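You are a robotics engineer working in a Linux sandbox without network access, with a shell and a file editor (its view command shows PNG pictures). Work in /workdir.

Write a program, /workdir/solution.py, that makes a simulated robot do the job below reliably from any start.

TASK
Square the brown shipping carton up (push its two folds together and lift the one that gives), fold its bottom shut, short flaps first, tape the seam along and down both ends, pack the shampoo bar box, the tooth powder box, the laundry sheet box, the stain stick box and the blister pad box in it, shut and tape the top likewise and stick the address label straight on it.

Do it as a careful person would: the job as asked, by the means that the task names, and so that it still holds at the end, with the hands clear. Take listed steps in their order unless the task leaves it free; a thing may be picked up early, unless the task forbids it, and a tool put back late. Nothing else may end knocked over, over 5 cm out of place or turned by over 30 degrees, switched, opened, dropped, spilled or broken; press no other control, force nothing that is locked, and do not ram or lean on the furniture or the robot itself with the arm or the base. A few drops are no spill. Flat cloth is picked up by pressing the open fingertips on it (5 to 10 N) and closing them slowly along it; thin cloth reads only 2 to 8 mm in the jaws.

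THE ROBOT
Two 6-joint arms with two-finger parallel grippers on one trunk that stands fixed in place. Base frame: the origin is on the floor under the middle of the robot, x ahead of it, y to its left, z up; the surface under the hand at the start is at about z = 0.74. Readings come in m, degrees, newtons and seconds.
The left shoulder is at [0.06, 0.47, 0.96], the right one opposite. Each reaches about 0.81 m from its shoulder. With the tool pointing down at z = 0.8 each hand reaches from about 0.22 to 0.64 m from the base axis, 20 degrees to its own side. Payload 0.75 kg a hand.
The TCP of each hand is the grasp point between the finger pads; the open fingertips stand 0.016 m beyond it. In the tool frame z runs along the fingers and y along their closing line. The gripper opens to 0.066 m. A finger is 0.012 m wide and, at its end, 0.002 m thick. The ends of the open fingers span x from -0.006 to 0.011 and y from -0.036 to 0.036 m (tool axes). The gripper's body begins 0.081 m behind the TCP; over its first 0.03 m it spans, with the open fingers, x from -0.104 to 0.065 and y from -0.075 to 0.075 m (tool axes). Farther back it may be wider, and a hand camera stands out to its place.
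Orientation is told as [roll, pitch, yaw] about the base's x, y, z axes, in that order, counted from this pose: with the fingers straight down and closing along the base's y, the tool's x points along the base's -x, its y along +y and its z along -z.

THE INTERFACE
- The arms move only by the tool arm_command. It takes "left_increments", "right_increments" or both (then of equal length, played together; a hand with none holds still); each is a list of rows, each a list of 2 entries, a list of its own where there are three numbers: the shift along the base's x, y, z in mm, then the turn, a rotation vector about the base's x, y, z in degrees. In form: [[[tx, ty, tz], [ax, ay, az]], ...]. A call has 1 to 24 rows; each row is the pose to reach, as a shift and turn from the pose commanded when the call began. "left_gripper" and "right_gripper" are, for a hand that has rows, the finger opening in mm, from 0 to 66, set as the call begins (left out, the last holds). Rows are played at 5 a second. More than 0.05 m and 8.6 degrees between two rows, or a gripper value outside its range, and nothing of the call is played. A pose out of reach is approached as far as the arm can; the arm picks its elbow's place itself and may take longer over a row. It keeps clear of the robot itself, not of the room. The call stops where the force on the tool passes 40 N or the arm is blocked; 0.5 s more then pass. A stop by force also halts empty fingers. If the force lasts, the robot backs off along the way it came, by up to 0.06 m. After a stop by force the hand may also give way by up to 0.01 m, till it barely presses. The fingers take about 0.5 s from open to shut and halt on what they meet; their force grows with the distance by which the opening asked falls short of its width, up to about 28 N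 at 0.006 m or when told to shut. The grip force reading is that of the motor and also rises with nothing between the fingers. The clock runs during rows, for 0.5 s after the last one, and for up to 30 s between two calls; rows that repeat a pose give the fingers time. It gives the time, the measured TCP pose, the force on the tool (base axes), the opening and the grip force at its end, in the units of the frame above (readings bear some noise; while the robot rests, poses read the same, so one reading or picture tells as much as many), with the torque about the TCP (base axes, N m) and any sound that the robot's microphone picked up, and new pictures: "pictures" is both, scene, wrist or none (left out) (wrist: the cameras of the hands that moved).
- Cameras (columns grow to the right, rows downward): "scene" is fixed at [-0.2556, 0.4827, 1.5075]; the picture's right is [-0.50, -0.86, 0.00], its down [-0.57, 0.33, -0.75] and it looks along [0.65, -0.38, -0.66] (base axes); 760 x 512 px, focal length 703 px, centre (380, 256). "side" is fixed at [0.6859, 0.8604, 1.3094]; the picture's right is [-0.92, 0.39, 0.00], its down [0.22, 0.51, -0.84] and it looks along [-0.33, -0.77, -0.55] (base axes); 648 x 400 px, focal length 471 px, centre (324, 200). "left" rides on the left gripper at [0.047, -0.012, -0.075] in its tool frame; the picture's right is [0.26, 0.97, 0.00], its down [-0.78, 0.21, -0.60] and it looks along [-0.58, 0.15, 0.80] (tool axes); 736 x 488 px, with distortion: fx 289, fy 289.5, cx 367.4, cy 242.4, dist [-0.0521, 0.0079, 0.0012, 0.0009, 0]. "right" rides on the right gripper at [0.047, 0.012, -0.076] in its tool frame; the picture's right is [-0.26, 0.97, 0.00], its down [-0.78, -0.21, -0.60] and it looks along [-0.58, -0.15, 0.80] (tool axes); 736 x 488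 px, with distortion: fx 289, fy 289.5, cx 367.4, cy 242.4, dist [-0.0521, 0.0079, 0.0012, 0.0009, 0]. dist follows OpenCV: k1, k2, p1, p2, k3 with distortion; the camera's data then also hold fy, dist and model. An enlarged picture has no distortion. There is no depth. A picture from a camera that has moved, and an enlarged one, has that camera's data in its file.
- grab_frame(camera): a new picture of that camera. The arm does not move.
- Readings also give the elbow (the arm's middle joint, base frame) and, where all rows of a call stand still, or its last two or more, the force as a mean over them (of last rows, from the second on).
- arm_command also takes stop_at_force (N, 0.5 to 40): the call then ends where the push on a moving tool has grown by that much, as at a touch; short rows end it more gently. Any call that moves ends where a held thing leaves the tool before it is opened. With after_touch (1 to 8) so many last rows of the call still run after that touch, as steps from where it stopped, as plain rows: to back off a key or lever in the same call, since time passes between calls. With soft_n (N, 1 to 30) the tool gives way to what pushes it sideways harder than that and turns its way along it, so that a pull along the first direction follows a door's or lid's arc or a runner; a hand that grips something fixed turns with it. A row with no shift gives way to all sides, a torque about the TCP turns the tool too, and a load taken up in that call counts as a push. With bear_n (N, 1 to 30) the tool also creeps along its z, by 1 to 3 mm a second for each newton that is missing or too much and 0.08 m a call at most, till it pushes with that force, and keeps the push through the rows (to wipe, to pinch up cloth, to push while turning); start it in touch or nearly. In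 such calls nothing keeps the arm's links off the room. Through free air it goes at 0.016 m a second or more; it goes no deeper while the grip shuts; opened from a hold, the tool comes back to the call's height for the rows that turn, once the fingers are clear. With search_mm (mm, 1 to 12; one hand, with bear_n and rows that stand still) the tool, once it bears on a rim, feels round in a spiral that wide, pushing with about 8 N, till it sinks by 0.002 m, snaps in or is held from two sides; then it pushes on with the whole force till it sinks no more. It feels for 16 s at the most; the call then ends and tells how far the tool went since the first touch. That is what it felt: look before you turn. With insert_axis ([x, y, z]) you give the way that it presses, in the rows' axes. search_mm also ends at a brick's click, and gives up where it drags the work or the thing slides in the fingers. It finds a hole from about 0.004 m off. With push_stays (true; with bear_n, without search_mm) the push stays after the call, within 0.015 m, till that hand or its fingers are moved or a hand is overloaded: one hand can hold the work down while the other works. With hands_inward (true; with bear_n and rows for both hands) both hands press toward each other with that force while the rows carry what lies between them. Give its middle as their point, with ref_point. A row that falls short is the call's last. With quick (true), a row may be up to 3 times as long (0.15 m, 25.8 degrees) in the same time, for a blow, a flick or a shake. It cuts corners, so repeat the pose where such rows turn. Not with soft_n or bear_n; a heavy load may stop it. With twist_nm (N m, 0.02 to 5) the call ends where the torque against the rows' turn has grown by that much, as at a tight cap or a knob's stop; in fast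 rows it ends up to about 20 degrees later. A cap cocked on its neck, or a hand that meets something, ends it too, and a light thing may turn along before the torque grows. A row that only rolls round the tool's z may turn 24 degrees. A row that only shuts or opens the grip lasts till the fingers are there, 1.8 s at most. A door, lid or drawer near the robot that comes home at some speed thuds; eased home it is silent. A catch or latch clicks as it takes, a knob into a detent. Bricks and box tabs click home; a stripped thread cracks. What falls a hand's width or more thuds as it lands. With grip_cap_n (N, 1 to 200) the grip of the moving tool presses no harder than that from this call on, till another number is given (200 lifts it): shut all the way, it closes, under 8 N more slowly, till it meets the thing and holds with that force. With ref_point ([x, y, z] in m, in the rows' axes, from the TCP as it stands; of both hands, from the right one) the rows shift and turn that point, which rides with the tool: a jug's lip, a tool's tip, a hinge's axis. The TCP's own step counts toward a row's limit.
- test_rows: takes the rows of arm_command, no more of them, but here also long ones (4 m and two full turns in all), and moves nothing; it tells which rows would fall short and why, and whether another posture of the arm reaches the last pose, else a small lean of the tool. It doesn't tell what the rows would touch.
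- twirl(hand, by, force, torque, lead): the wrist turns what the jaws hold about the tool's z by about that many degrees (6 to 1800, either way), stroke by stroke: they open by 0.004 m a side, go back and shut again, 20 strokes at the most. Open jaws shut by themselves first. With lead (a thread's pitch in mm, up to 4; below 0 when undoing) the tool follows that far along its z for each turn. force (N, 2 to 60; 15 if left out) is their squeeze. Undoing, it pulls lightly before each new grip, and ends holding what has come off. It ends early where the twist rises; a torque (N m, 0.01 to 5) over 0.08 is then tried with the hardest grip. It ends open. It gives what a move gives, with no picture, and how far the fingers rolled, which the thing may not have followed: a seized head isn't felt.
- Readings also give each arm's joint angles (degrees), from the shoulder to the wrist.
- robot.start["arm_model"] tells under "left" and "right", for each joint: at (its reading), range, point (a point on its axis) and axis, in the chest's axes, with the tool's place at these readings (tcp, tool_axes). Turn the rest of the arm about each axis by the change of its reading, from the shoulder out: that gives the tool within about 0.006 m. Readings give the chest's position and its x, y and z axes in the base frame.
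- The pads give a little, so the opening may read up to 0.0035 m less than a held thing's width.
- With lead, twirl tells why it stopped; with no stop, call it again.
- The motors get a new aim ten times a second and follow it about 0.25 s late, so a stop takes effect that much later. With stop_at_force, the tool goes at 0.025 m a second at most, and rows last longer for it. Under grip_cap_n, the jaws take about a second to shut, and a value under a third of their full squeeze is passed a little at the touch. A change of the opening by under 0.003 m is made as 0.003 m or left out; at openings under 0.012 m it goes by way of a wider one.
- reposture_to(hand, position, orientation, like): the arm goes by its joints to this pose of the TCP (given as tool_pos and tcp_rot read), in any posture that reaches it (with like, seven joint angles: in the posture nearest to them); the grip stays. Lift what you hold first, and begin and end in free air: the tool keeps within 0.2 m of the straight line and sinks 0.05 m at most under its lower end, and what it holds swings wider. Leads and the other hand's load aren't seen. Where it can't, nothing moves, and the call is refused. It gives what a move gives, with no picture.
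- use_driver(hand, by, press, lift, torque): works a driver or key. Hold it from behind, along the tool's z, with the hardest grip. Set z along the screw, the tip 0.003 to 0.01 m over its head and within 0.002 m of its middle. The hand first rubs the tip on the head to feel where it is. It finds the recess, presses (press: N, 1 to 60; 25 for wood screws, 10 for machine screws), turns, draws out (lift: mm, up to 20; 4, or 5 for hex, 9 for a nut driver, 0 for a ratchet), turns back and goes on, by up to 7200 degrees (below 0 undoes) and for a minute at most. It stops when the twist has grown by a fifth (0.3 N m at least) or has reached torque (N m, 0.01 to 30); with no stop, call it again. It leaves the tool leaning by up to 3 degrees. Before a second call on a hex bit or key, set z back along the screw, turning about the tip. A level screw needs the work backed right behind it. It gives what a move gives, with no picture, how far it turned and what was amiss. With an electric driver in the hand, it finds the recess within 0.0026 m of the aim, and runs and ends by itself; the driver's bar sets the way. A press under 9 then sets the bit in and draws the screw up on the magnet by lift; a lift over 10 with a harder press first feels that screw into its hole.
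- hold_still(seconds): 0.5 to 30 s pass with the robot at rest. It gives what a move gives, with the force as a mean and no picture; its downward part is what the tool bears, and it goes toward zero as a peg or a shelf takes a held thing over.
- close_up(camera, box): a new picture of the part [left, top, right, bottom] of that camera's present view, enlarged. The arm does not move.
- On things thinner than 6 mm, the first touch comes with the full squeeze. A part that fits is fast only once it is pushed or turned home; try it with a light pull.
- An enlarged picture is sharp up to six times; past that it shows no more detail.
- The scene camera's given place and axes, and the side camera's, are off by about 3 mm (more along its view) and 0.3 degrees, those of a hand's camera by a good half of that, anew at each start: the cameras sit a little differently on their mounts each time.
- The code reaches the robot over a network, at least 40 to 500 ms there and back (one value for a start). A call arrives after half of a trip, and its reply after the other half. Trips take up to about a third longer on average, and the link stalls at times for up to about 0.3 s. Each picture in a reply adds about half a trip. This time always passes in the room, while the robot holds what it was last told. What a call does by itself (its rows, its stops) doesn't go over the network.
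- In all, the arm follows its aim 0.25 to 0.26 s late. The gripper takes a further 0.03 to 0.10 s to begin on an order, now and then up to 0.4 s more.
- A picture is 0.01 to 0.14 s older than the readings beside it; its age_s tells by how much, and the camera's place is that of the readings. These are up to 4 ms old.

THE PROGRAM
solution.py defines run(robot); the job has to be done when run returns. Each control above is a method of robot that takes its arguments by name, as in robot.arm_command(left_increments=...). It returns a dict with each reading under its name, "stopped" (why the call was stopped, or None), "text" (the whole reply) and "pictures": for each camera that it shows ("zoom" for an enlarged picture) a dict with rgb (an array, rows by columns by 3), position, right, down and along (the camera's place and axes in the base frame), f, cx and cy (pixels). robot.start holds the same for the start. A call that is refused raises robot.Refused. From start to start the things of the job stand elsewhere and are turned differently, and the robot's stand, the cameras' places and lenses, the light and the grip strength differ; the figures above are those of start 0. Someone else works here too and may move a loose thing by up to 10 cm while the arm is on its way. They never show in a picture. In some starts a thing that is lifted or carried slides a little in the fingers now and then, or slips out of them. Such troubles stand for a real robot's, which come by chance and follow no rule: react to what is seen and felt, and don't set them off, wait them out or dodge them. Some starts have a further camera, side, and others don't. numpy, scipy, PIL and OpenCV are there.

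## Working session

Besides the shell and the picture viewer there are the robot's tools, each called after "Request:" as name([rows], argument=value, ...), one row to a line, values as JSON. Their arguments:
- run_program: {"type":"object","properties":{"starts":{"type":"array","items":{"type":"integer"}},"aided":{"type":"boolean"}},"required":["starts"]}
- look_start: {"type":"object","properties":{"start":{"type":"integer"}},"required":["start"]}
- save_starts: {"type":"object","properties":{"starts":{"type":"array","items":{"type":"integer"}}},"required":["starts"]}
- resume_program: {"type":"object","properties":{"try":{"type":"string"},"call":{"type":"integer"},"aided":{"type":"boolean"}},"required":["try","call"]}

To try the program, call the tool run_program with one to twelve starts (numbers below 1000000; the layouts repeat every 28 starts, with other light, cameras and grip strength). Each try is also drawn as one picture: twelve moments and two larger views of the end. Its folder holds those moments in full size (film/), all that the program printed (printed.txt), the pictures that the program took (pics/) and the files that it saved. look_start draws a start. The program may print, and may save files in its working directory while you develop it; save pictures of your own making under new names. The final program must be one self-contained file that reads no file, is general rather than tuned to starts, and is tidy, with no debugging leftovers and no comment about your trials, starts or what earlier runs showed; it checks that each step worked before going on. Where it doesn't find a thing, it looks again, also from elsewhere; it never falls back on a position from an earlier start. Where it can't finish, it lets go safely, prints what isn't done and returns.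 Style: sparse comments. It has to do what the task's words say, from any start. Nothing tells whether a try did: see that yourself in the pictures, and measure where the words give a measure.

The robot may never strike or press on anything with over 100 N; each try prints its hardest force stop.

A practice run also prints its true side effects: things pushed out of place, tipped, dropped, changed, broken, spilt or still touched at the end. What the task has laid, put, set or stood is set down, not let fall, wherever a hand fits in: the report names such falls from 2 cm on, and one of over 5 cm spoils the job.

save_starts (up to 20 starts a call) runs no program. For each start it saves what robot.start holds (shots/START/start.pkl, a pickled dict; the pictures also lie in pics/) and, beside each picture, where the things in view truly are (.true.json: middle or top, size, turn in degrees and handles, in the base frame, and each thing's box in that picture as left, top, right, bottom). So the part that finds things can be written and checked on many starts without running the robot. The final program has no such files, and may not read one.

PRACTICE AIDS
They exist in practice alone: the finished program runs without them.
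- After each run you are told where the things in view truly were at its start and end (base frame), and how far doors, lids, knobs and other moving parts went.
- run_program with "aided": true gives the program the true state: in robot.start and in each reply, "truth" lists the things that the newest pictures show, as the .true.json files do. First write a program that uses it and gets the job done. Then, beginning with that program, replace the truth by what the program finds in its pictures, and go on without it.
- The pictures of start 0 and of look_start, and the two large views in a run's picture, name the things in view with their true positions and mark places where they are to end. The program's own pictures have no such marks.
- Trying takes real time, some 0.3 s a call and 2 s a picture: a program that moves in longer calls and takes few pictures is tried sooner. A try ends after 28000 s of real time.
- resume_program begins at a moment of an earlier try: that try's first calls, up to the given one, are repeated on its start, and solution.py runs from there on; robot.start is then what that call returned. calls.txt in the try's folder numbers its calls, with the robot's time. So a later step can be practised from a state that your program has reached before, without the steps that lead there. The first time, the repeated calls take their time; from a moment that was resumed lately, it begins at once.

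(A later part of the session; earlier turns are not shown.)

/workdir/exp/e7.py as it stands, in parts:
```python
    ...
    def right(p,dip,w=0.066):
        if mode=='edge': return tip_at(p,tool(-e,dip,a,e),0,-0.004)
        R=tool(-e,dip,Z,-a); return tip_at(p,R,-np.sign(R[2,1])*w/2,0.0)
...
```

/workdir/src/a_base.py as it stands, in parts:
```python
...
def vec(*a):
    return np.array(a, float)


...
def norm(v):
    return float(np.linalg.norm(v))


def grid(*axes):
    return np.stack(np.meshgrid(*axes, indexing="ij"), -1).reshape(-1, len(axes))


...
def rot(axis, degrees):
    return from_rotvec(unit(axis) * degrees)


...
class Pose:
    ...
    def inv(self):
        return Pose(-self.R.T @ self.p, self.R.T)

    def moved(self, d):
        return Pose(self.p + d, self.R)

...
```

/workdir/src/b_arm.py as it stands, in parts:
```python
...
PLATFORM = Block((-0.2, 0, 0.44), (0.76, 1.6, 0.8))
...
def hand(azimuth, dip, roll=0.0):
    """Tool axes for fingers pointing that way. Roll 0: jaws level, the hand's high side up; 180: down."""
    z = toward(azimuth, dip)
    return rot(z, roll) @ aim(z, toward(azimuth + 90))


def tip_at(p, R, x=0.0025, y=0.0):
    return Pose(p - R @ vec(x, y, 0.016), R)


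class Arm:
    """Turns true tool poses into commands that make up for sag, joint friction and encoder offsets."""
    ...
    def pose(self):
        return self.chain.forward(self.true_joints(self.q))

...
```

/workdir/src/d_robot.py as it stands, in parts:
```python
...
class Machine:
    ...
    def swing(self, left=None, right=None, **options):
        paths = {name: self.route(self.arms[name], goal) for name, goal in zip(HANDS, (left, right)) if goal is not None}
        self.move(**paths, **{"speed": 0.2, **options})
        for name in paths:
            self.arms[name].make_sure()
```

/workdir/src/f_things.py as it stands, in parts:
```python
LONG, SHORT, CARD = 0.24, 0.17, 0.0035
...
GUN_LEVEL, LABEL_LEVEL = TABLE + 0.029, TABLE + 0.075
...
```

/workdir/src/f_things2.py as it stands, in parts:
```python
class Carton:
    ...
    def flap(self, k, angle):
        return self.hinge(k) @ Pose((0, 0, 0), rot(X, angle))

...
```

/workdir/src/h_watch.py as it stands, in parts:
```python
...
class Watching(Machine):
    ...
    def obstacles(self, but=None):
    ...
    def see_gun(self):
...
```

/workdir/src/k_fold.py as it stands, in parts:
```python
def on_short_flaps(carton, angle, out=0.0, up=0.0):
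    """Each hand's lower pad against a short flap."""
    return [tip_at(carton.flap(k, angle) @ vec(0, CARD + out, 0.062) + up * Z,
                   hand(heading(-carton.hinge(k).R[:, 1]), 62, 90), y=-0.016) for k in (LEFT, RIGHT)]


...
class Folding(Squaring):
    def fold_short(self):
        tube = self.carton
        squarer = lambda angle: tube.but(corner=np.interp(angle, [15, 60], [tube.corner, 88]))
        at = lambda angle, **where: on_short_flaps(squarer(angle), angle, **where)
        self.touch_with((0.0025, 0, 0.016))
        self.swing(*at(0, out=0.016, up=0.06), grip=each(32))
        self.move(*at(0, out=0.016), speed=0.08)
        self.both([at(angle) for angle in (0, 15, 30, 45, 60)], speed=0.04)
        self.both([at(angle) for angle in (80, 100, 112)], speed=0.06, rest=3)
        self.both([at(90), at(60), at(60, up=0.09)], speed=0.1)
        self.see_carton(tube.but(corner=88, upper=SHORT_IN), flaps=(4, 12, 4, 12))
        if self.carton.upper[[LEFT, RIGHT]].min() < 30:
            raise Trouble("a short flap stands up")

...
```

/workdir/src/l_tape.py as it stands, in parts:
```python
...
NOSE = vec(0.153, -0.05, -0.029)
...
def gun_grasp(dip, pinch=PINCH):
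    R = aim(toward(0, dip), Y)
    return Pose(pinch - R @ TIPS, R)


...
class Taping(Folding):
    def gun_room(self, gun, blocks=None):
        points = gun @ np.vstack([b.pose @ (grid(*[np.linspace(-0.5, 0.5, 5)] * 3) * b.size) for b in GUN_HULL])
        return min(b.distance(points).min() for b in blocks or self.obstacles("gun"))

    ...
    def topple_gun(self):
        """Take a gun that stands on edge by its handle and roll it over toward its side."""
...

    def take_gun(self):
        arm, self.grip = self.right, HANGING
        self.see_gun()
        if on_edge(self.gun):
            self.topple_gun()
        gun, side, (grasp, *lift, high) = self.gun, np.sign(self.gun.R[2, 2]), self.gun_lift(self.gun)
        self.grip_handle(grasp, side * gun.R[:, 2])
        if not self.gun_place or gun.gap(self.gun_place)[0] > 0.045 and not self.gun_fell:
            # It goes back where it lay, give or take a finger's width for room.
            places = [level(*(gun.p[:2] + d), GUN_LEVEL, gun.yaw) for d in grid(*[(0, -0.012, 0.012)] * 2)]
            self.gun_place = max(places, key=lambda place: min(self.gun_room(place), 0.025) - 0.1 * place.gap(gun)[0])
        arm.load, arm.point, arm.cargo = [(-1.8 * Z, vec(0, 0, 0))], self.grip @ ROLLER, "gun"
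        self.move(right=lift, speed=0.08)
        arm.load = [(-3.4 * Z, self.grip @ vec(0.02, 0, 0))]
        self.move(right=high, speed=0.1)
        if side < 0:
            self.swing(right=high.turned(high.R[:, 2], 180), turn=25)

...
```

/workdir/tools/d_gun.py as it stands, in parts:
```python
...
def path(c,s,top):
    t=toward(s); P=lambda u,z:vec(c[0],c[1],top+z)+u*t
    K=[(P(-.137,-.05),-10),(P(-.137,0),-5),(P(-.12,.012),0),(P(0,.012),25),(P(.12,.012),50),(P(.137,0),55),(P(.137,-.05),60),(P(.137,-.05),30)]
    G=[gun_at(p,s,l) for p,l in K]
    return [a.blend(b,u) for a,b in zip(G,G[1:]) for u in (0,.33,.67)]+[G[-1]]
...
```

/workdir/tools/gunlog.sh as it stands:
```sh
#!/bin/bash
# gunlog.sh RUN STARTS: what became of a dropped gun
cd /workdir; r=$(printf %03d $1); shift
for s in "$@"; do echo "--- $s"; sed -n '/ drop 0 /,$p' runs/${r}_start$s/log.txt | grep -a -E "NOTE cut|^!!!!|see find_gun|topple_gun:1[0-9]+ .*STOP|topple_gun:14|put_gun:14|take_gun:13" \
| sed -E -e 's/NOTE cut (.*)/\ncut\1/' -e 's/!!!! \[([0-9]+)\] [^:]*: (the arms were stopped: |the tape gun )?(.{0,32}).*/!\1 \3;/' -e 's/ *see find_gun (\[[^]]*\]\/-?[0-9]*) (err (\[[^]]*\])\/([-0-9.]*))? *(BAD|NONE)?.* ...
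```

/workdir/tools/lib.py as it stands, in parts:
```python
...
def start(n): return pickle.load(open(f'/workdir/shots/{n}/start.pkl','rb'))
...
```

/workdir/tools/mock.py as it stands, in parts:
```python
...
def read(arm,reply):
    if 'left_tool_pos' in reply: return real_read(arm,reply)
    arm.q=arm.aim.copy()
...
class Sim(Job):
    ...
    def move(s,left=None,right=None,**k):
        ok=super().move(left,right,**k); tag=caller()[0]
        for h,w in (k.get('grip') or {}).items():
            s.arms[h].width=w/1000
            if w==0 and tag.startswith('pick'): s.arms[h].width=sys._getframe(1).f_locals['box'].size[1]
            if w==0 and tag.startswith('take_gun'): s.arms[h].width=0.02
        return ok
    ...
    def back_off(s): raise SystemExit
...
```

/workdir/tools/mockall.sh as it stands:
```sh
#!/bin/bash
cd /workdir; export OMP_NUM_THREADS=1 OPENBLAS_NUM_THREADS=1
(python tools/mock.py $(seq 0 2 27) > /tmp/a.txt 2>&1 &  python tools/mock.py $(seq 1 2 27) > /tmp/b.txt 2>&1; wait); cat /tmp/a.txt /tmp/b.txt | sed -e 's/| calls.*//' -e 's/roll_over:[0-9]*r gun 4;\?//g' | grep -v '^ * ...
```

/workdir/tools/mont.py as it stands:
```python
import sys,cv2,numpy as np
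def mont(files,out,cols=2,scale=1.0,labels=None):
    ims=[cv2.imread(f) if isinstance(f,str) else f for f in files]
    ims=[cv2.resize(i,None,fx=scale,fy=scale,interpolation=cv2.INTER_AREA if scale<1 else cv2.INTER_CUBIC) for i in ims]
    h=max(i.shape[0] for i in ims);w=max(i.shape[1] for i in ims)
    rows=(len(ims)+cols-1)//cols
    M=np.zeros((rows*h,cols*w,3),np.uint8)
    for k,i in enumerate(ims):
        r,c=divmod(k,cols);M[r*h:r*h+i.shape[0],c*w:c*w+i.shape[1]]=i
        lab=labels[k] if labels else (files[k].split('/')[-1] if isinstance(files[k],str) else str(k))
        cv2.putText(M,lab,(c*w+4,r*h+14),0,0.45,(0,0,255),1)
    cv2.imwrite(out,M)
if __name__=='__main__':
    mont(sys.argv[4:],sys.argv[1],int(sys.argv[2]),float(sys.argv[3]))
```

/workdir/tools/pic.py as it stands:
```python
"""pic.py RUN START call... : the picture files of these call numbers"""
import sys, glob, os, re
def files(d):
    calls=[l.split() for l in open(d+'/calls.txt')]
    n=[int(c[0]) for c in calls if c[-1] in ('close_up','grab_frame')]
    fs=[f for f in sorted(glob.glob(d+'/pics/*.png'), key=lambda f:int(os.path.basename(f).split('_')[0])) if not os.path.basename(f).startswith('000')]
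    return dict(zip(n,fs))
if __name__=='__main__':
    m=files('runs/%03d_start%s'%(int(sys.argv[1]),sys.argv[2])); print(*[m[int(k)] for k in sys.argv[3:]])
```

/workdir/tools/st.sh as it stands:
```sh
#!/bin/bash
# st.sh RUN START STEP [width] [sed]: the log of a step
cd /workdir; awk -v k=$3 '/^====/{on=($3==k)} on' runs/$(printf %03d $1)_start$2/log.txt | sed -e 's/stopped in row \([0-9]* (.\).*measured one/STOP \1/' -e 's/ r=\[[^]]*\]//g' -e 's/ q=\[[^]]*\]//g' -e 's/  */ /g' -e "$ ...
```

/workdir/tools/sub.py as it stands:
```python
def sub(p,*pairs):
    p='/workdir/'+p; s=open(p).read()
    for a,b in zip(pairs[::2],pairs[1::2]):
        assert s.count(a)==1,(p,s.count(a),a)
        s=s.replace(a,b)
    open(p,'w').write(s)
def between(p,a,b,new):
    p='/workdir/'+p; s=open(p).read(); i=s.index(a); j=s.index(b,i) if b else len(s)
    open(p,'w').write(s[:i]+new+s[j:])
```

```bash
cd /workdir; diff old/src_075/l_tape.py old/src_079/l_tape.py | head -150; echo ......; diff old/src_079/l_tape.py old/src_081/l_tape.py
```

```text
5a6
> STROKE = (-0.055, 0.1), (-0.055, 0.025), (-0.028, 0.025), (0, 0.041), (0.035, 0.05), (0.02, 0.11)
24a26,29
> def on_edge(gun):
>     return abs(gun.R[2, 1]) > abs(gun.R[2, 2])
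> 
> 
63c68
<     def gun_room(self, gun):
---
>     def gun_room(self, gun, blocks=None):
65c70
<         return min(b.distance(points).min() for b in self.obstacles("gun"))
---
>         return min(b.distance(points).min() for b in blocks or self.obstacles("gun"))
69c74
<         arm, blocks, side = self.right, self.obstacles("gun"), np.sign(gun.R[2, 2])
---
>         arm, blocks, side, back = self.right, self.obstacles("gun"), np.sign(gun.R[2, 2]), -toward(gun.yaw)
71c76,77
<         hang, tilt = (hang, 72 - max(hang, 0)) if side > 0 else (16, -66)
---
>         hang, tilt = (hang, 72 - max(hang, 0)) if side > 0 else (16, 66)
>         nose, steep = Pose(NOSE * (1, 1, side)), rot(Z, gun.yaw) @ rot(Y, tilt) @ rot(X, 90 - 90 * side)
74,75c80
<             lying = gun.moved(min(2 * s, 1) * drag)
<             return lying.turned(gun.R[:, 1], tilt * s, lying @ (NOSE * (1, 1, side)))
---
>             return (gun @ nose).blend(Pose(gun @ nose.p, steep), s).moved(min(2 * s, 1) * drag) @ nose.inv()
78c83
<             ways = -gun.R[:, 0], unit((arm.chain.shoulder - gun.p) * (1, 1, 0))
---
>             ways = back, unit((arm.chain.shoulder - gun.p) * (1, 1, 0))
81c86,87
<                 for dip in (68, 76, 84, 92, 60, 52):
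---
>                 room += min(0.015, *(self.gun_room(tipped(s, drag), [PLATFORM]) for s in (0.125, 0.25, 0.375)))
>                 for dip in vec(68, 76, 84, 92, 60, 52) + np.degrees(np.arcsin(gun.R[2, 0])):
88c94
<         return path + [arm.drawn_in(path[-1].moved(0.08 * Z - 0.03 * gun.R[:, 0]), 22)]
---
>         return path + [arm.drawn_in(path[-1].moved(0.08 * Z + 0.03 * back), 22)]
91,96c97,110
<         """Push a gun that stands on edge over onto its side."""
<         way = -self.gun.R[:, 2]
<         spot = (self.gun @ vec(0.0356, 0.012, 0)) * (1, 1, 0) + (TABLE + 0.08) * Z
<         at = lambda far, up=0.0: tip_at(spot + far * way + up * Z, hand(heading(spot - self.right.chain.shoulder), 80))
<         self.swing(right=at(-0.055, 0.07), grip={"right": 0})
<         self.move(right=[at(-0.055), at(0.025), at(0.025, 0.07)], speed=0.06)
---
>         """Push a gun that stands on edge over onto its side. The fingertip has to rise with it, or it only slides."""
>         arm, gun, blocks = self.right, self.gun, self.obstacles("gun")
> 
>         def options():
>             for side, dip, roll in grid((-1, 1), (50, 62, 74), (0, 90, 180, 270)):
>                 way = toward(heading(side * gun.R[:, 2]))
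>                 path = [tip_at(gun @ ROLL.pose.p + far * way + up * Z, hand(heading(way), dip, roll)) for far, up in STROKE]
>                 gaps, margins = np.transpose([arm.room(pose, 0, blocks) for pose in path])
>                 room = min(0.02, self.gun_room(gun.turned(np.cross(Z, way), 90).moved(0.075 * way)))
>                 yield min(*margins, 8) + 200 * room + 600 * min(*gaps, 0.01) - dip / 12 - side, path
> 
>         over, *path = max(options(), key=lambda option: option[0])[1]
>         self.swing(right=over, grip={"right": 0})
>         self.move(right=path, speed=0.06)
98c112
<         if abs(self.gun.R[2, 2]) < 0.9:
---
>         if on_edge(self.gun):
104c118
<         if abs(self.gun.R[2, 2]) < 0.9:
---
>         if on_edge(self.gun):
107,109c121,123
<         arm.point = vec(0, 0, 0)
<         self.swing(right=grasp.moved(0.08 * Z), grip={"right": 60})
<         self.move(right=grasp.moved(0.045 * Z), rest=1)
---
>         arm.point, up = vec(0, 0, 0), np.sign(gun.R[2, 2]) * gun.R[:, 2]
>         self.swing(right=grasp.moved(0.08 * up), grip={"right": 60})
>         self.move(right=grasp.moved(0.045 * up), rest=1)
119c133
<             places = [gun.moved(d) for d in grid(*[(0, -0.012, 0.012)] * 2, [0])]
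---
>             places = [level(*(gun.p[:2] + d), GUN_LEVEL, gun.yaw) for d in grid(*[(0, -0.012, 0.012)] * 2)]
......
6d5
< STROKE = (-0.055, 0.1), (-0.055, 0.025), (-0.028, 0.025), (0, 0.041), (0.035, 0.05), (0.02, 0.11)
76,77c75
<         hang, tilt = (hang, 72 - max(hang, 0)) if side > 0 else (16, 66)
<         nose, steep = Pose(NOSE * (1, 1, side)), rot(Z, gun.yaw) @ rot(Y, tilt) @ rot(X, 90 - 90 * side)
---
>         nose, steep = Pose(NOSE * (1, 1, side)), rot(Z, gun.yaw) @ rot(Y, 72 - max(hang, 0)) @ rot(X, 90 - 90 * side)
88c86
<                     path = [tipped(s, drag) @ gun_grasp(side * dip * (1 - s) + hang * s, pinch) for s in np.linspace(0, 1, 9)]
---
>                     path = [tipped(s, drag) @ gun_grasp(side * (dip + (hang - dip) * s), pinch) for s in np.linspace(0, 1, 9)]
95a94,106
>     def grip_handle(self, grasp, up):
>         arm, edge = self.right, on_edge(self.gun)
>         arm.point = vec(0, 0, 0)
>         self.swing(right=grasp.moved(0.08 * up), grip={"right": 66 if edge else 60})
>         self.move(right=grasp.moved(0.045 * up), rest=1)
>         self.settle(arm)
>         if share_of([self.picture("right")], GUN[0].at(self.gun), RED, PINK, ORANGE) < 0.4:
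>             raise Trouble("the tape gun has been moved")
>         self.move(right=grasp, speed=0.05)
>         self.move(grip={"right": 0}, rest=3)
>         if abs(arm.width - (0.032 if edge else 0.021)) > 0.009:
>             raise Trouble("the jaws missed the gun's handle")
> 
97c108
<         """Push a gun that stands on edge over onto its side. The fingertip has to rise with it, or it only slides."""
---
>         """Take a gun that stands on edge by its handle and roll it over toward its side."""
98a110
>         x, y, z = GUN[0].at(gun).pose @ vec(0.005, 0, 0.004)
101,110c113,129
<             for side, dip, roll in grid((-1, 1), (50, 62, 74), (0, 90, 180, 270)):
<                 way = toward(heading(side * gun.R[:, 2]))
<                 path = [tip_at(gun @ ROLL.pose.p + far * way + up * Z, hand(heading(way), dip, roll)) for far, up in STROKE]
<                 gaps, margins = np.transpose([arm.room(pose, 0, blocks) for pose in path])
<                 room = min(0.02, self.gun_room(gun.turned(np.cross(Z, way), 90).moved(0.075 * way)))
<                 yield min(*margins, 8) + 200 * room + 600 * min(*gaps, 0.01) - dip / 12 - side, path
< 
<         over, *path = max(options(), key=lambda option: option[0])[1]
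<         self.swing(right=over, grip={"right": 0})
<         self.move(right=path, speed=0.06)
---
>             for side, dip, roll, drag in grid((-1, 1), range(50, 131, 20), (0, 180), np.arange(-0.08, 0.09, 0.04)):
>                 way, shift = toward(heading(side * gun.R[:, 2])), drag * toward(gun.yaw)
>                 axis, foot = np.cross(Z, way), vec(x, y, TABLE) + 0.02 * way
>                 grasp = tip_at(vec(x, y, max(z - 0.02, TABLE + 0.016)), hand(heading(axis), dip, roll))
>                 path = [grasp] + [grasp.turned(axis, angle, foot).moved(shift) for angle in (0, 22, 45)]
>                 gaps, margins = np.transpose([arm.room(grasp, 0.066, blocks + [GUN_HULL[1].at(gun)]),
>                                               *(arm.room(pose, 0.05, blocks) for pose in path[1:])])
>                 lying = gun.turned(axis, 90, foot).moved(shift)
>                 room = min(0.02, self.gun_room(lying, blocks + [PLATFORM]), (self.edge.inv() @ lying.p)[0] - 0.04)
>                 fuss = abs(dip - 90) / 20 + 20 * abs(drag) + 2 * side
>                 yield min(*margins, 8) + 200 * room + 400 * min(*gaps, 0.015) - fuss, path
> 
>         grasp, *roll = max(options(), key=lambda option: option[0])[1]
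>         self.grip_handle(grasp, Z)
>         self.move(right=roll, speed=0.06)
>         self.move(grip={"right": 50}, rest=2)
>         self.move(right=arm.goal.moved(0.02 * Z - 0.07 * arm.goal.R[:, 2]), speed=0.06)
120,130c139,140
<         gun, (grasp, *lift, high) = self.gun, self.gun_lift(self.gun)
<         arm.point, up = vec(0, 0, 0), np.sign(gun.R[2, 2]) * gun.R[:, 2]
<         self.swing(right=grasp.moved(0.08 * up), grip={"right": 60})
<         self.move(right=grasp.moved(0.045 * up), rest=1)
<         self.settle(arm)
<         if share_of([self.picture("right")], GUN[0].at(gun), RED, PINK, ORANGE) < 0.4:
<             raise Trouble("the tape gun has been moved")
<         self.move(right=grasp, speed=0.05)
<         self.move(grip={"right": 0}, rest=3)
<         if not 0.012 < arm.width < 0.03:
<             raise Trouble("the jaws missed the gun's handle")
---
>         gun, side, (grasp, *lift, high) = self.gun, np.sign(self.gun.R[2, 2]), self.gun_lift(self.gun)
>         self.grip_handle(grasp, side * gun.R[:, 2])
136,139c146
<         flipped = gun.R[2, 2] < 0  # Then it has to turn on past the fingers' line, as it does only in a light grip.
<         self.move(right=lift, speed=0.08, grip_cap_n=8 if flipped else 200)
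<         if flipped:
<             self.move(right=arm.goal, rest=5, grip_cap_n=200)
---
>         self.move(right=lift, speed=0.08)
142c149
<         if flipped:
---
>         if side < 0:
```

```bash
cd /workdir; tools/gunlog.sh 81 47 39 37 52 42 45 36 28 41 | cut -c1-420
```

```text
--- 47

cut(8,6) [644,-160,769]/14 @205 [514,-291,769]/20 PUT 
cut(8,6) [641,-162,769]/14 @263 [541,-288,769]/23 !294 stopped in row 2 (right hand): t; [541,-288,769]/23 !325 stopped in row 3 (right hand): t; [541,-288,769]/23 !356 stopped in row 3 (right hand): t; [541,-288,769]/23 !387 stopped in row 3 (right hand): t; 
--- 39

cut(8,6) [516,-244,769]/10 @160 [552,-297,769]/32 PUT 
cut(8,7) [515,-248,769]/10 @218 [593,-282,769]/27 !249 stopped in row 3 (right hand): t; [593,-282,769]/27 !280 stopped in row 4 (right hand): t; [593,-282,769]/27 !311 stopped in row 4 (right hand): t; [593,-282,769]/27 !342 stopped in row 3 (right hand): t; 
--- 37

cut(8,6) [572,-255,769]/8 @178 [501,-361,769]/23 PUT 
cut(8,4) [571,-257,769]/7 @236 [511,-302,769]/2 PUT 
cut(12,3) [570,-257,769]/7 @295 [580,-158,767]/-105 !324 something is in the right hand's; [580,-158,767]/-105 !352 something is in the right hand's; [580,-158,767]/-105 !380 something is in the right hand's; [580,-158,767]/-105 !408 something is in the right hand's; 
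--- 52

cut(8,5) [422,-338,769]/10 @217 [453,-383,769]/37 PUT 
cut(8,8) [421,-339,769]/9 @275 [401,-268,767]/40 [398,-265,767]/40 !322 stopped in row 11 (right hand): ; !329 slipped out; [486,-167,767]/-6 !357 something is in the right hand's; [486,-167,767]/-6 !385 something is in the right hand's; 
--- 42

cut(8,6) [380,-308,769]/19 @195 [398,-399,769]/29 !228 stopped in row 5 (right hand): t; [391,-412,769]/32 PUT 
cut(8,8) [378,-310,769]/18 @286 [331,-219,767]/18 PUT 
cut(12,2) [377,-316,769]/21 @347 [439,-218,767]/-25 !375 something is in the right hand's; [439,-218,767]/-25 !403 something is in the right hand's; [439,-218,767]/-25 [439,-218,767]/-25NONE [439,-218,767]/-25 !439 something is in the right hand's; [439,-218,767]/-25 !467 something is in the right hand's; 
--- 45

cut(8,5) [368,-299,769]/-2 @181 [363,-365,769]/22 PUT 
cut(8,6) [371,-303,769]/-2 @239 [335,-369,769]/9 PUT 
cut(12,8) [368,-301,769]/-2 @299 [424,-116,767]/-69 !331 the jaws missed the gun's handle; [424,-119,769]/-69BAD !363 the jaws missed the gun's handle; [424,-119,769]/-69 [424,-119,769]/-69BAD !395 the jaws missed the gun's handle; [426,-119,769]/-73BAD [426,-119,769]/-73 !425 has been moved; 
--- 36

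cut(8,5) [474,-244,769]/-3 @189 [482,-296,769]/0 PUT 
cut(8,7) [477,-248,769]/-3 @247 [513,-287,769]/-26 PUT 
cut(12,7) [474,-249,769]/-3 @307 [441,-188,767]/-1 [440,-183,768]/-1 !349 stopped in row 11 (right hand): ; [588,-305,827]/-61 [481,-273,769]/-25 PUT 
--- 28

cut(8,4) [509,-310,769]/-3 @179 [326,-335,769]/8 PUT 
cut(8,4) [525,-304,769]/-3 @236 [332,-317,769]/-7 PUT 
cut(12,8) [525,-301,769]/-2 @296 [477,-228,1126]/43BAD !338 stopped in row 12 (right hand): ; [452,-267,767]/-38 !381 stopped in row 14 (right hand): ; [520,-306,769]/-13 PUT 
--- 41

cut(8,6) [455,-538,769]/12 @288 [409,-578,769]/40 PUT 
cut(8,7) [447,-539,769]/12 @346 [418,-574,769]/2 PUT 
cut(12,4) [448,-540,769]/12 @405 [387,-183,767]/2 PUT 
```

```bash
cd /workdir; tools/st.sh 81 47 9 150 | tail -12; python tools/pic.py 81 47 280 281 282 283 284 285 286 287 288 289 290 291 292 293 2>/dev/null; python tools/pic.py 81 37 316 317 318 319 320 321 322 2>/dev/null
```

```text
[383] grip_handle:3 | r [480 -337 859] d=[-2.4 0.2 -1.7] F=[-6 -2 1] w=59.6 
[384] grip_handle:4 | r [482 -338 836] d=[-0.8 -0.0 10.0] F=[-12 -1 31] w=59.2 
[385] grip_handle:5 | r [485 -336 836] d=[2.6 1.1 9.9] F=[-18 -4 24] w=59.2 
[387] grip_handle:8 STOP 3 (r | r [486 -336 836] d=[-0.0 -0.0 -0.0] F=[-3 0 4] w=59.6 
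!!!! [387] recover: the arms were stopped: STOP 3 (r
[388] back_off:2 | l [384 317 1082] d=[-0.1 0.7 -1.6] F=[0 1 2] w=65.6 | r [486 -336 836] d=[0.7 0.1 -0.1] F=[-9 -4 14] w=59.4 
[389] open_free_hands:3 | l [384 317 1081] d=[0.0 0.8 -2.6] F=[0 1 2] w=49.6 | r [488 -339 836] d=[2.2 -2.8 -0.1] F=[-7 -3 14] w=50.6 
[390] back_off:14 | l [384 317 1100] d=[-0.3 0.8 -0.5] F=[2 0 -4] w=49.6 | r [481 -340 978] d=[2.7 -1.1 -2.3] F=[2 0 -5] w=50.4 
[391] back_off:2 | l [383 316 1101] d=[-0.6 0.6 1.1] F=[-2 -1 -2] w=49.6 | r [480 -338 983] d=[2.0 1.1 3.1] F=[6 2 -1] w=50.4 
[392] open_free_hands:3 | l [383 316 1101] d=[-0.6 0.6 1.4] F=[-1 0 -1] w=49.6 | r [480 -338 983] d=[1.9 1.1 3.3] F=[6 2 -2] w=50.4 
[393] back_off:14 | l [384 316 1103] d=[-0.4 0.3 3.5] F=[-4 -1 -3] w=49.6 | r [470 -341 1101] d=[-0.2 0.3 1.2] F=[-6 -2 -4] w=50.4 
end 393 603.6 1463.6067762374878
```

```bash
cd /workdir; cat tools/pic.py; for s in 47 37; do ls runs/081_start$s/pics | grep right.png | tail -4; done; grep -a "^\[" runs/081_start47/log.txt | tail -22 | cut -c1-60
```

```text
"""pic.py RUN START call... : the picture files of these call numbers"""
import sys, glob, os, re
def files(d):
    calls=[l.split() for l in open(d+'/calls.txt')]
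    n=[int(c[0]) for c in calls if c[-1] in ('close_up','grab_frame')]
    fs=[f for f in sorted(glob.glob(d+'/pics/*.png'), key=lambda f:int(os.path.basename(f).split('_')[0])) if not os.path.basename(f).startswith('000')]
    return dict(zip(n,fs))
if __name__=='__main__':
    m=files('runs/%03d_start%s'%(int(sys.argv[1]),sys.argv[2])); print(*[m[int(k)] for k in sys.argv[3:]])
412_right.png
416_right.png
420_right.png
425_right.png
434_right.png
438_right.png
442_right.png
447_right.png
[352] grip_handle:3  | r [478 -338 861] d=[-4.8 -0.3 0.5] r=
[353] grip_handle:4  | r [479 -338 836] d=[-3.6 -0.1 10.0] r
[354] grip_handle:5  | r [485 -336 836] d=[2.8 1.3 10.2] r=[
[356] grip_handle:8 stopped in row 3 (right hand): the force
[359] back_off:2  | l [384 316 1084] d=[-0.1 1.0 -1.5] r=[-0
[360] open_free_hands:3  | l [385 317 1084] d=[0.4 1.4 -1.5]
[361] back_off:14  | l [385 317 1099] d=[1.1 1.7 -1.0] r=[0.
[362] see_carton:2  | l [384 316 1086] d=[0.1 -0.8 -0.7] r=[
[367] see_gun:6  | r [447 -312 991] d=[0.8 0.6 1.9] r=[0.7 -
[371] see_gun:7  | r [375 -353 991] d=[-0.6 2.9 1.8] r=[0.4 
[375] see_gun:6  | r [446 -313 989] d=[-0.4 -0.5 0.2] r=[0.4
[379] see_gun:7  | r [375 -355 991] d=[-1.5 1.3 1.6] r=[0.7 
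[383] grip_handle:3  | r [480 -337 859] d=[-2.4 0.2 -1.7] r=
[384] grip_handle:4  | r [482 -338 836] d=[-0.8 -0.0 10.0] r
[385] grip_handle:5  | r [485 -336 836] d=[2.6 1.1 9.9] r=[0
[387] grip_handle:8 stopped in row 3 (right hand): the force
[388] back_off:2  | l [384 317 1082] d=[-0.1 0.7 -1.6] r=[0.
[389] open_free_hands:3  | l [384 317 1081] d=[0.0 0.8 -2.6]
[390] back_off:14  | l [384 317 1100] d=[-0.3 0.8 -0.5] r=[0
[391] back_off:2  | l [383 316 1101] d=[-0.6 0.6 1.1] r=[-0.
[392] open_free_hands:3  | l [383 316 1101] d=[-0.6 0.6 1.4]
[393] back_off:14  | l [384 316 1103] d=[-0.4 0.3 3.5] r=[-0
```

```bash
cd /workdir; python tools/mont.py view/m.png 2 0.9 runs/081_start47/pics/{416,420}_right.png runs/081_start37/pics/{438,442}_right.png; ls runs/081_start47/pics | tail -12 | tr '\n' ' '
```

```text
415_zoom.json 415_zoom.png 416_right.json 416_right.png 418_zoom.json 418_zoom.png 419_zoom.json 419_zoom.png 420_right.json 420_right.png 425_right.json 425_right.png 
```

View /workdir/view/m.png

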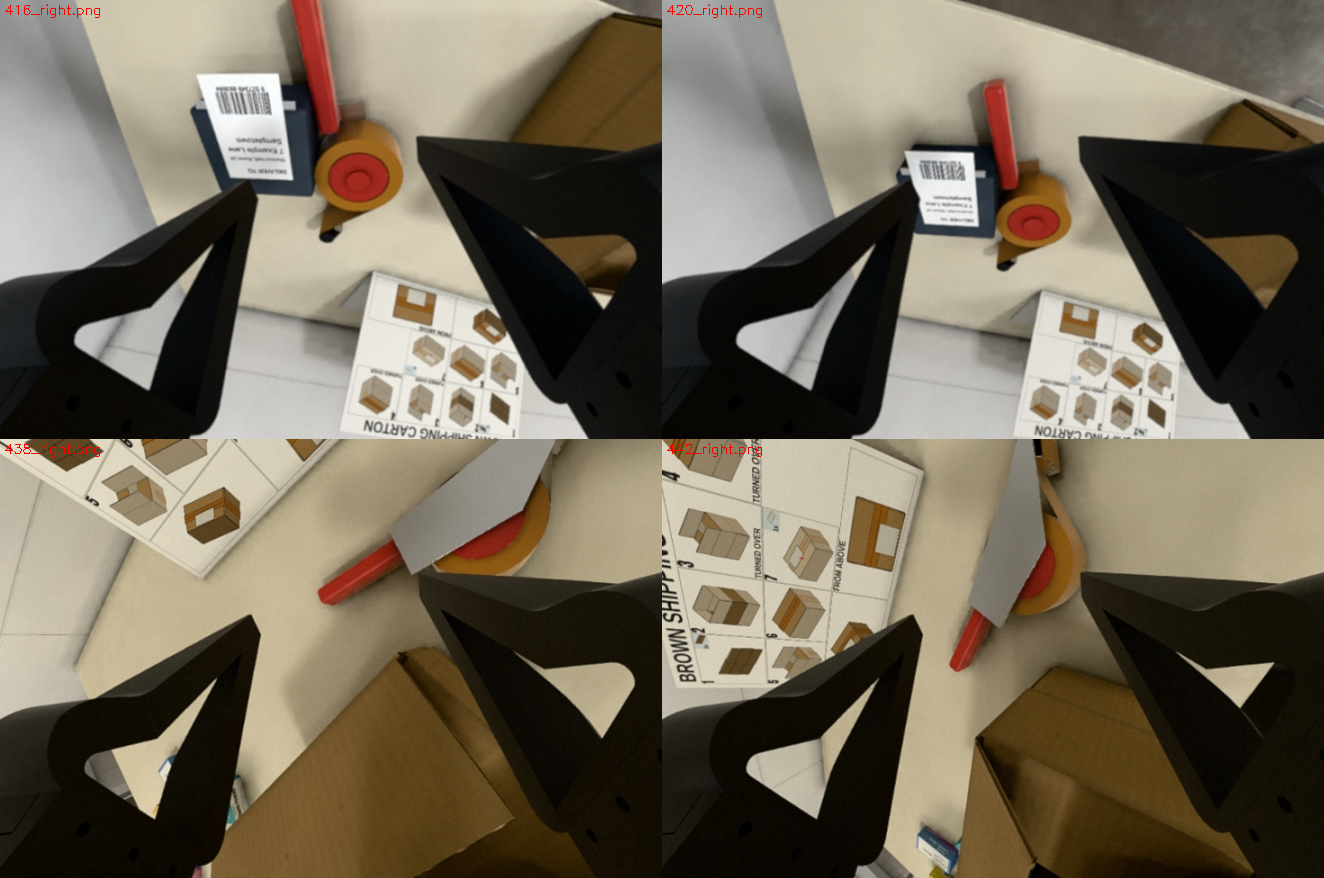

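```bash
cd /workdir; cat > /tmp/e.py <<'EOF'
import sys; sys.path.insert(0, 'tools')
from sub import *
sub('src/k_fold.py',
'''def on_short_flaps(carton, angle, out=0.0, up=0.0):
    """Each hand's lower pad against a short flap."""
    return [tip_at(carton.flap(k, angle) @ vec(0, CARD + out, 0.062) + up * Z,''',
'''def on_short_flaps(carton, angle, aside, out=0.0, up=0.0):
    """Each hand's lower pad against a short flap."""
    return [tip_at(carton.flap(k, angle) @ vec(-aside, CARD + out, 0.062) + up * Z,''',
'''        at = lambda angle, **where: on_short_flaps(squarer(angle), angle, **where)
''',
'''        aside = np.interp(tube.corner, (76, 86), (0.025, 0))  # Pushed nearer to its sharp corners, a skew tube squares up.
        at = lambda angle, **where: on_short_flaps(squarer(angle), angle, aside, **where)
''')
sub('src/l_tape.py',
'''        nose, steep = Pose(NOSE * (1, 1, side)), rot(Z, gun.yaw) @ rot(Y, 72 - max(hang, 0)) @ rot(X, 90 - 90 * side)
''',
'''        hang, tilt = (hang, np.interp(hang, (-10, 6, 46), (58, 66, 26))) if side > 0 else (20, 66)
        nose, steep = Pose(NOSE * (1, 1, side)), rot(Z, gun.yaw) @ rot(Y, tilt) @ rot(X, 90 - 90 * side)
''',
'gun_grasp(side * (dip + (hang - dip) * s), pinch)', 'gun_grasp(side * dip * (1 - s) + hang * s, pinch)',
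'''    def take_gun(self):
''',
'''    def handle_room(self, gun):
        blocks, side = self.obstacles("gun"), np.sign(gun.R[2, 2])
        rooms = [self.right.room(gun @ gun_grasp(side * dip), 0.06, blocks) for dip in (52, 68, 84)]
        return max(min(gap, margin / 400) for gap, margin in rooms)

    def slide_gun(self):
        """Press on the roll of a gun that lies too near to something, and slide it to where the hand has room."""
        arm, gun, blocks = self.right, self.gun, self.obstacles("gun")

        def worth(shift):
            there = gun.moved(shift)
            room = min(self.handle_room(there), self.gun_room(there, blocks + [PLATFORM]), (self.edge.inv() @ there.p)[0] - 0.05)
            return min(room, 0.018) + min(self.gun_room(gun.moved(shift / 2)), 0) - 0.1 * norm(shift)

        def ease(pose):
            gaps, margins = np.transpose([arm.room(pose.moved(d), 0, blocks) for d in (0.05 * Z, 0, shift)])
            return min(*margins, 10) + 400 * min(*gaps, 0.02) - 4 * pose.R[2, 2]

        shift = max(grid(*[np.arange(-0.1, 0.11, 0.02)] * 2, [0]), key=worth)
        spot = (gun @ vec(0.018, -0.005, 0)) * (1, 1, 0) + (GUN_LEVEL + 0.025) * Z
        press = max((tip_at(spot, hand(*way)) for way in grid(range(-90, 91, 30), (84, 68, 52), (0, 90, 180))), key=ease)
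        arm.point = vec(0.0025, 0, 0.016)
        self.swing(right=press.moved(0.05 * Z), grip={"right": 0})
        self.move(right=press.moved(0.015 * Z), speed=0.08)
        self.move(right=press, push={"right": -10 * Z}, speed=0.03)
        self.move(right=press.moved(shift), speed=0.04)
        self.move(right=arm.goal.moved(0.07 * Z), push={"right": 0})
        self.gun = gun.moved(shift)
        self.see_gun()

    def take_gun(self):
''',
'''            self.topple_gun()
''',
'''            self.topple_gun()
        if self.handle_room(self.gun) < 0.002:
            self.slide_gun()
''')
EOF
python /tmp/e.py; sed -n 1,200p tools/mock.py | cut -c1-220
```

```text
"""Kinematic dry run of src/: python3 tools/mock.py START..."""
exec(open('/workdir/tools/lib.py').read())
VERB=os.environ.get('V')
def r0(v, k=1): return np.round(np.array(v) * k).astype(int).tolist()
def caller():
    f = sys._getframe(2); sw=False
    while f.f_code.co_name in ('move', 'both', 'swing', 'settle', 'feel', 'unwind', 'carry_gun', '<lambda>', '<listcomp>','watch','command'):
        sw|=f.f_code.co_name=='swing'; f = f.f_back
    return '%s:%d' % (f.f_code.co_name, f.f_lineno - f.f_code.co_firstlineno),sw
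class Robot:
    class Refused(Exception): pass
    def __init__(s,n): s.start=start(n); s.t=0; s.n=0
    def arm_command(s,**a):
        s.n+=1; s.t+=0.2*len(a.get('left_increments') or a['right_increments'])+0.7
        return dict(text='',heard='rip')
WORLD=json.load(open('/workdir/tools/world.json'))
real_command,real_read=Arm.command,Arm.read
def read(arm,reply):
    if 'left_tool_pos' in reply: return real_read(arm,reply)
    arm.q=arm.aim.copy()
Arm.read=read
def command(arm,pose):
    before=arm.aim.copy(); out=real_command(arm,pose); job.check(arm,pose,before); return out
Arm.command=command
class Blank:
    def __init__(s): s.hidden=[]
    def kinds_at(s,p): return np.full(len(p),-1)
class Sim(Job):
    def still_there(s,*a): pass
    def is_labelled(s): return s.label_turn is not None
    def stow(s,*a): s.stowing=s.left.cargo; super().stow(*a)
    def is_packed(s,name): super().is_packed(name); return True
    def __init__(s,n):
        super().__init__(Robot(n)); s.n=n; s.said={}; s.low={}; s.stowing=None
    def note(s,tag,what,value,text=''):
        k=(tag,what)
        if k not in s.said or value<s.said[k][0]: s.said[k]=(value,text)
    def check(s,arm,pose,before):
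        tag,sw=caller(); tag+=arm.name[0]; carry=sys._getframe(4).f_code.co_name=='carry_gun' or sys._getframe(5).f_code.co_name=='carry_gun'; sw|=carry; tag+='c'*carry
        q,m=arm.chain.solve(pose,arm.aim)
        if m<2: s.note(tag,'limit',m,r0(q))
        if q[4]<6: s.note(tag,'straight',q[4],r0(q))
        if np.abs(arm.aim-before).max()>30: s.note(tag,'jump',-np.abs(arm.aim-before).max(),r0(before)+r0(arm.aim))
        pts=lambda a,p,q: np.vstack([np.linspace(*a.chain.links(q)[0][[4,2]],6),p@np.vstack([BODY,fingers(a.width),*[b.corners() for b in a.held]])])
        P=pts(arm,pose,q); R=np.r_[[0.035]*6,np.zeros(len(P)-6)]
        if arm.cargo=='gun' and not tag.startswith('take') and not (tag.startswith('put') and not carry):
            G=np.vstack([b.at(pose@s.grip).corners() for b in GUN_HULL]); P=np.vstack([P,G]); R=np.r_[R,np.zeros(len(G))]
        things={'platform':[PLATFORM],**{k[:2]:[b] for k,b in s.boxes.items() if k not in (s.left.cargo,s.right.cargo,s.stowing)}}
        if s.gun and s.right.cargo!='gun' and not tag.startswith(('take_gun','put_gun')): things['gun']=[b.at(s.gun) for b in GUN_HULL]
        if s.label and not tag.startswith('take_label'): things['feeder']=[FEEDER.at(s.label)]
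        if s.carton and (sw or tag.startswith(('pick','put_','take'))): things['carton']=s.carton.blocks()
        for k,bs in things.items():
            if tag.startswith(('pick','pull_in','put_down','set_down')) and len(k)==2 and not sw: continue
            d=min((b.distance(P)-R).min() for b in bs)
            if d<0.004: s.note(tag,k,d*1000)
        if P[6:6+len(BODY),2].min()<TABLE+0.004: s.note(tag,'table',1000*(P[6:6+len(BODY),2].min()-TABLE))
        o=s.left if arm is s.right else s.right; Q=pts(o,o.goal,o.aim)
        d=(np.linalg.norm(P[:,None]-Q,axis=2)-R[:,None]-np.r_[[0.035]*6,np.zeros(len(Q)-6)]).min()
        if d<0.025: s.note(tag,'arms',d*1000)
        if s.carton and not tag.startswith(('pick','put_','take','set_down','pull_in')):
            for p in P[P[:,2]<TABLE+0.09]:
                k=tuple(r0((p-s.place.p)[:2]/0.03)); s.low[k]=min(s.low.get(k,9),p[2]-TABLE)
    def move(s,left=None,right=None,**k):
        ok=super().move(left,right,**k); tag=caller()[0]
        for h,w in (k.get('grip') or {}).items():
            s.arms[h].width=w/1000
            if w==0 and tag.startswith('pick'): s.arms[h].width=sys._getframe(1).f_locals['box'].size[1]
            if w==0 and tag.startswith('take_gun'): s.arms[h].width=0.02
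        return ok
    def feel(s,*arms,first=0.006,**k): s.move(**{a.name:a.goal.moved(-first*Z) for a in arms}); return True
    def picture(s,name,*a,**k): s.robot.t+=0.5; s.robot.n+=1; return Blank()
    def learn_arms(s): s.flat=flat_of(s.n)@Pose((0.085,0,0))
    def survey(s):
        th=truth(s.n); w=WORLD[str(s.n%28)]
        s.edge=level(w['edge'],0,TABLE,0); s.gun=level(*w['gun'][:2],GUN_LEVEL,w['gun'][2]); t=th['address label']; s.label=level(*t['centre'],t['yaw']+90)
        s.boxes={k:Block(level(*th[k+' box']['centre'],th[k+' box']['yaw']),BOXES[k][1]) for k in BOXES}
        P=Plan.spots(TABLE); s.bare=(P[...,0]>w['edge'])&(P[...,1]<max(b.pose.p[1] for b in s.boxes.values())+0.08)
        [s.swing(*p) for p in list(zip(LEFT_LOOKOUTS,RIGHT_LOOKOUTS))[:3]]
    def pull_in(s,arm,name,far): s.events.append('pull:%s %d'%(name[:2],1000*far)); super().pull_in(arm,name,far)
    def pick(s,arm,name,*a):
        if caller()[0].startswith('put_aside') or sys._getframe(1).f_code.co_name=='put_aside': s.events.append(arm.name[0]+':'+name[:2])
        return super().pick(arm,name,*a)
    def drag(s,f,g): s.events.append('drag%s/%d'%(r0((g.p-f.p)[:2],100),g.yaw-f.yaw)); super().drag(f,g)
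    def back_off(s): raise SystemExit
    def attempt(s,step):
        t=s.robot.t
        try: step()
        except Trouble as e: return str(e)
        if VERB: print('  %s %.0fs'%(getattr(step,'func',step).__name__,s.robot.t-t))
share_of=lambda *a: 1
find_flat=lambda v: job.flat
find_carton=lambda v,g,**k: g
find_box=lambda v,name,near=None,mask=1: near
find_held_gun=lambda v,tool: None
find_held_label=lambda v,p: (vec(0,0,0),0)
find_bare=lambda v,c: np.zeros(7,bool)
find_gun=find_label=lambda v,near=None,fell=0: near
if __name__=='__main__':
  for n in map(int,sys.argv[1:]):
    job=Sim(n); job.events=[]; t0=time.time(); job.work()
    print('==',n,'place',r0(job.place.p[:2],100),'berth',r0(job.berth.p[:2],100),*job.events,'| calls',job.robot.n,'t %.0f'%job.robot.t,'cpu %.0f'%(time.time()-t0))
    print('   ','; '.join('%s %s %.0f%s'%(*k,v[0],' %s'%v[1] if VERB and v[1] else '') for k,v in job.said.items()),flush=True)
    if os.environ.get('LOW'):
        for i in range(8,-9,-1): print('%3d'%(3*i),' '.join('%2d'%(1000*job.low[i,j]) if (i,j) in job.low else ' .' for j in range(14,-15,-1)))
```

```bash
cd /workdir; python - <<'EOF'
import sys; sys.path.insert(0, 'tools')
from sub import *
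sub('tools/mock.py', "    def back_off(s): raise SystemExit\n", "    def back_off(s): raise SystemExit\n    def take_gun(s): s.events.append('h%d'%(1000*s.handle_room(s.gun))); super().take_gun()\n",
"tag.startswith('take_gun'): s.arms", "tag.startswith('grip_handle'): s.arms", "tag.startswith(('take_gun','put_gun')): things", "tag.startswith(('take_gun','put_gun','grip_handle')): things")
EOF
time tools/mockall.sh 200
```

```text
== 0 place [38, 2] berth [37, 0] l:sh l:to drag[-7, 0]/8 h41 h44 
== 2 place [38, 2] berth [37, 6] l:la l:st drag[2, 5]/0 h54 h54 
== 4 place [38, 2] berth [38, 0] l:sh l:bl drag[-7, 3]/0 h59 h59 
== 6 place [38, 2] berth [37, 0] l:sh l:la drag[-9, 7]/24 h63 h63 
== 8 place [38, 2] berth [37, 4] pull:st 50 l:st drag[-4, -3]/22 h53 h55 
== 10 place [38, 5] berth [38, 14] drag[-7, 2]/0 h48 h48 
    fold_short:7l limit 0; fold_short:8l limit 2; shove:20r limit 2; stow:11l limit 0
== 12 place [38, 2] berth [43, 0] l:sh l:bl pull:la 50 pull:st 80 l:st h77 h79 
    shut_long:5l limit 1;  
== 14 place [38, 2] berth [37, 2] l:sh pull:la 95 l:la drag[0, 5]/3 h41 h41 
== 16 place [38, 2] berth [37, 8] l:sh drag[-4, -5]/-11 h20 h29 
== 18 place [38, 2] berth [37, 0] drag[-5, 7]/-25 h64 h64 
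== 20 place [38, 2] berth [37, 4] l:sh pull:st 65 drag[-9, -4]/-10 h40 h47 
== 22 place [38, 2] berth [38, 0] l:la l:st drag[-3, 4]/-3 h58 h59 
== 24 place [38, 2] berth [37, 0] l:to pull:bl 50 r:bl l:bl drag[-3, 3]/0 h47 h47 
    stow:11l limit 1
== 26 place [38, 2] berth [37, 10] l:la drag[-4, 4]/5 h60 h60 
    drag:17r gun -2; drag:20r gun -2;   
== 1 place [38, 2] berth [37, 0] l:sh l:bl drag[4, 9]/-5 h31 h31 
== 3 place [38, 2] berth [38, 0] l:sh l:st pull:bl 110 l:bl drag[-7, 3]/0 h60 h60 
== 5 place [38, 2] berth [37, 0] l:to l:bl pull:st 95 l:st drag[1, 5]/2 h47 h47 
== 7 place [38, 2] berth [37, 2] l:to drag[-4, -3]/-99 drag[-2, -2]/-49 h55 h55 
== 9 place [38, 2] berth [42, 3] l:bl drag[-2, 2]/3 h55 h55 
== 11 place [38, 2] berth [43, 6] l:bl drag[-8, -1]/0 h81 h84 
    shut_long:5l limit 1;  
== 13 place [38, 2] berth [37, 0] l:sh l:to l:st r:bl l:bl drag[-7, 21]/-30 h61 h58 
== 15 place [38, 3] berth [38, 10] l:bl pull:st 65 l:st drag[-6, -3]/0 h46 h48 
== 17 place [38, 2] berth [37, 0] r:bl l:bl drag[8, 2]/0 h41 h40 
== 19 place [43, 3] berth [46, 6] l:bl pull:la 65 pull:st 98 l:st drag[-4, -6]/-2 h32 h37 
    fold_short:7l limit 1; fold_short:10r limit -4; shut_long:5l limit 1; shut_long:6l limit 1; shove:20r limit 1
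== 21 place [38, 4] berth [43, 12] pull:bl 95 h46 h47 
    fold_short:7l limit -0; fold_short:8l limit 1; fold_short:10r limit 1; stow:11l limit 1
== 23 place [38, 2] berth [37, 0] l:sh drag[-12, -6]/0 h59 h59 
== 25 place [38, 2] berth [38, 5] pull:st 80 l:st drag[-8, -2]/0 h72 h72 
== 27 place [38, 3] berth [37, 13] l:la drag[-2, 5]/22 h46 h48 
real	5m56.752s
user	11m38.045s
sys	0m0.253s
```

```bash
cd /workdir; export OMP_NUM_THREADS=1 OPENBLAS_NUM_THREADS=1; (V=1 python tools/mock.py 10 21 | grep -a "limit" | cut -c1-600 > /tmp/a.txt & V=1 python tools/mock.py 19 | grep -a limit | cut -c1-600 > /tmp/b.txt; wait); cat /tmp/a.txt /tmp/b.txt; python - <<'EOF'
exec(open('/workdir/tools/lib.py').read())
a=Arm('left',start(10)); print(a.chain.range.tolist())
EOF
sed -n 1,40p tools/lib.py | cut -c1-200; grep -n "place\b" src/j_square.py | head -20
```

```text
    fold_short:7l limit 0 [30, 4, 99, 29, 72, -175]; fold_short:8l limit 2 [32, 5, 99, 29, 71, -173]; shove:20r limit 2 [44, 52, 26, 2, 86, -95]; stow:11l limit 0 [19, 50, 19, 0, 111, -99]
    fold_short:7l limit -0 [28, 14, 86, 28, 76, -175]; fold_short:8l limit 1 [29, 14, 86, 28, 75, -174]; fold_short:10r limit 1 [42, 45, 22, 20, 93, 48]; stow:11l limit 1 [11, 50, 19, 2, 108, -138]
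    fold_short:7l limit 1 [28, 21, 76, 28, 79, -174]; fold_short:10r limit -4 [38, 47, 19, 21, 94, 46]; shut_long:5l limit 1 [30, 52, 19, 39, 90, 119]; shut_long:6l limit 1 [30, 56, 20, 39, 86, 116]; shove:20r limit 1 [36, 55, 23, 7, 74, -103]
[[-175.0, 175.0], [-104.0, 70.0], [2.0, 178.0], [-175.0, 175.0], [-105.0, 126.0], [-175.0, 175.0]]
import sys,pickle,json,glob,os,time,numpy as np
for f in sorted(glob.glob('/workdir/src/*.py')):
    if os.path.basename(f)[0]<=os.environ.get('UPTO','z'): exec(compile(open(f).read(),f,'exec'))
np.set_printoptions(precision=2,suppress=True,linewidth=220)
PAL=np.array([(170,200,210),(255,255,255),(40,90,150),(0,140,255),(0,0,255),(0,255,255),(0,200,0),(200,200,0),(255,0,0),(255,0,255),(30,30,30),(90,90,90)],np.uint8)
def load(path):
    path=path.replace('.png','').replace('.json','')
    p=json.load(open(path+'.json')); p['rgb']=cv2.imread(path+'.png')[...,::-1].copy()
    return View(p,path.split('_')[-1])
def draw(v,blocks,img=None,col=(0,0,255),scale=1):
    if img is None: img=cv2.resize(v.rgb[...,::-1],None,fx=scale,fy=scale,interpolation=cv2.INTER_CUBIC)
    for b in blocks:
        c=b.corners()
        if v.depth(c).min()<0.01: continue
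        px=np.round(((v.project(c)+0.5)*scale-0.5)*16).astype(np.int32)
        for a in range(8):
            for bit in(1,2,4):
                if not a&bit: cv2.line(img,tuple(px[a].tolist()),tuple(px[a+bit].tolist()),col,1,cv2.LINE_AA,4)
    return img
def tile(imgs,cols,path='/workdir/view/m.png',scale=1):
    if scale!=1: imgs=[cv2.resize(i,None,fx=scale,fy=scale,interpolation=cv2.INTER_AREA) for i in imgs]
    h=max(i.shape[0] for i in imgs); w=max(i.shape[1] for i in imgs); rows=-(-len(imgs)//cols)
    out=np.zeros((rows*h,cols*w,3),np.uint8)
    for k,i in enumerate(imgs): out[k//cols*h:k//cols*h+i.shape[0],k%cols*w:k%cols*w+i.shape[1]]=i
    cv2.imwrite(path,out)
IDS=sorted(int(x) for x in os.listdir('/workdir/shots'))
def truth(n):
    th={}
    for m in IDS:
        if m%28==n%28:
            for f in glob.glob(f'/workdir/shots/{m}/pics/*.true.json'):
                for t in json.load(open(f))['things']: th[t['name'].replace('brown shipping carton','C').strip()]=t
    return th
def start(n): return pickle.load(open(f'/workdir/shots/{n}/start.pkl','rb'))
def start_views(n,cams=('scene','side')):
    out=[]
    for k in cams:
        v=View(start(n)['pictures'][k],k); v.table=table_colour([v]); v.slack=5 if k in('scene','side') else 20; out.append(v)
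    return out
def flat_from(th):
29:    def choose_place(self):
30:        """The work place, where the carton can turn clear of the gun, and where the flat carton should lie for squaring."""
35:        self.place = level(x, y, TABLE, -90)
42:        near = abs(flat.p[0] - self.place.p[0]) < 0.035 and -0.03 < flat.p[1] < self.place.p[1] + 0.1
47:        self.choose_place()
53:            self.zones += [Block((-0.22, 0, 0), (0.05, 0.09, 0.1)).at(end), Block((0, 0, 0), (0.33, 0.33, 0.1)).at(self.place)]
90:        raise Trouble("the flat carton can't be slid to the work place")
187:        upright = Carton(self.place, tube.corner).resting()
```

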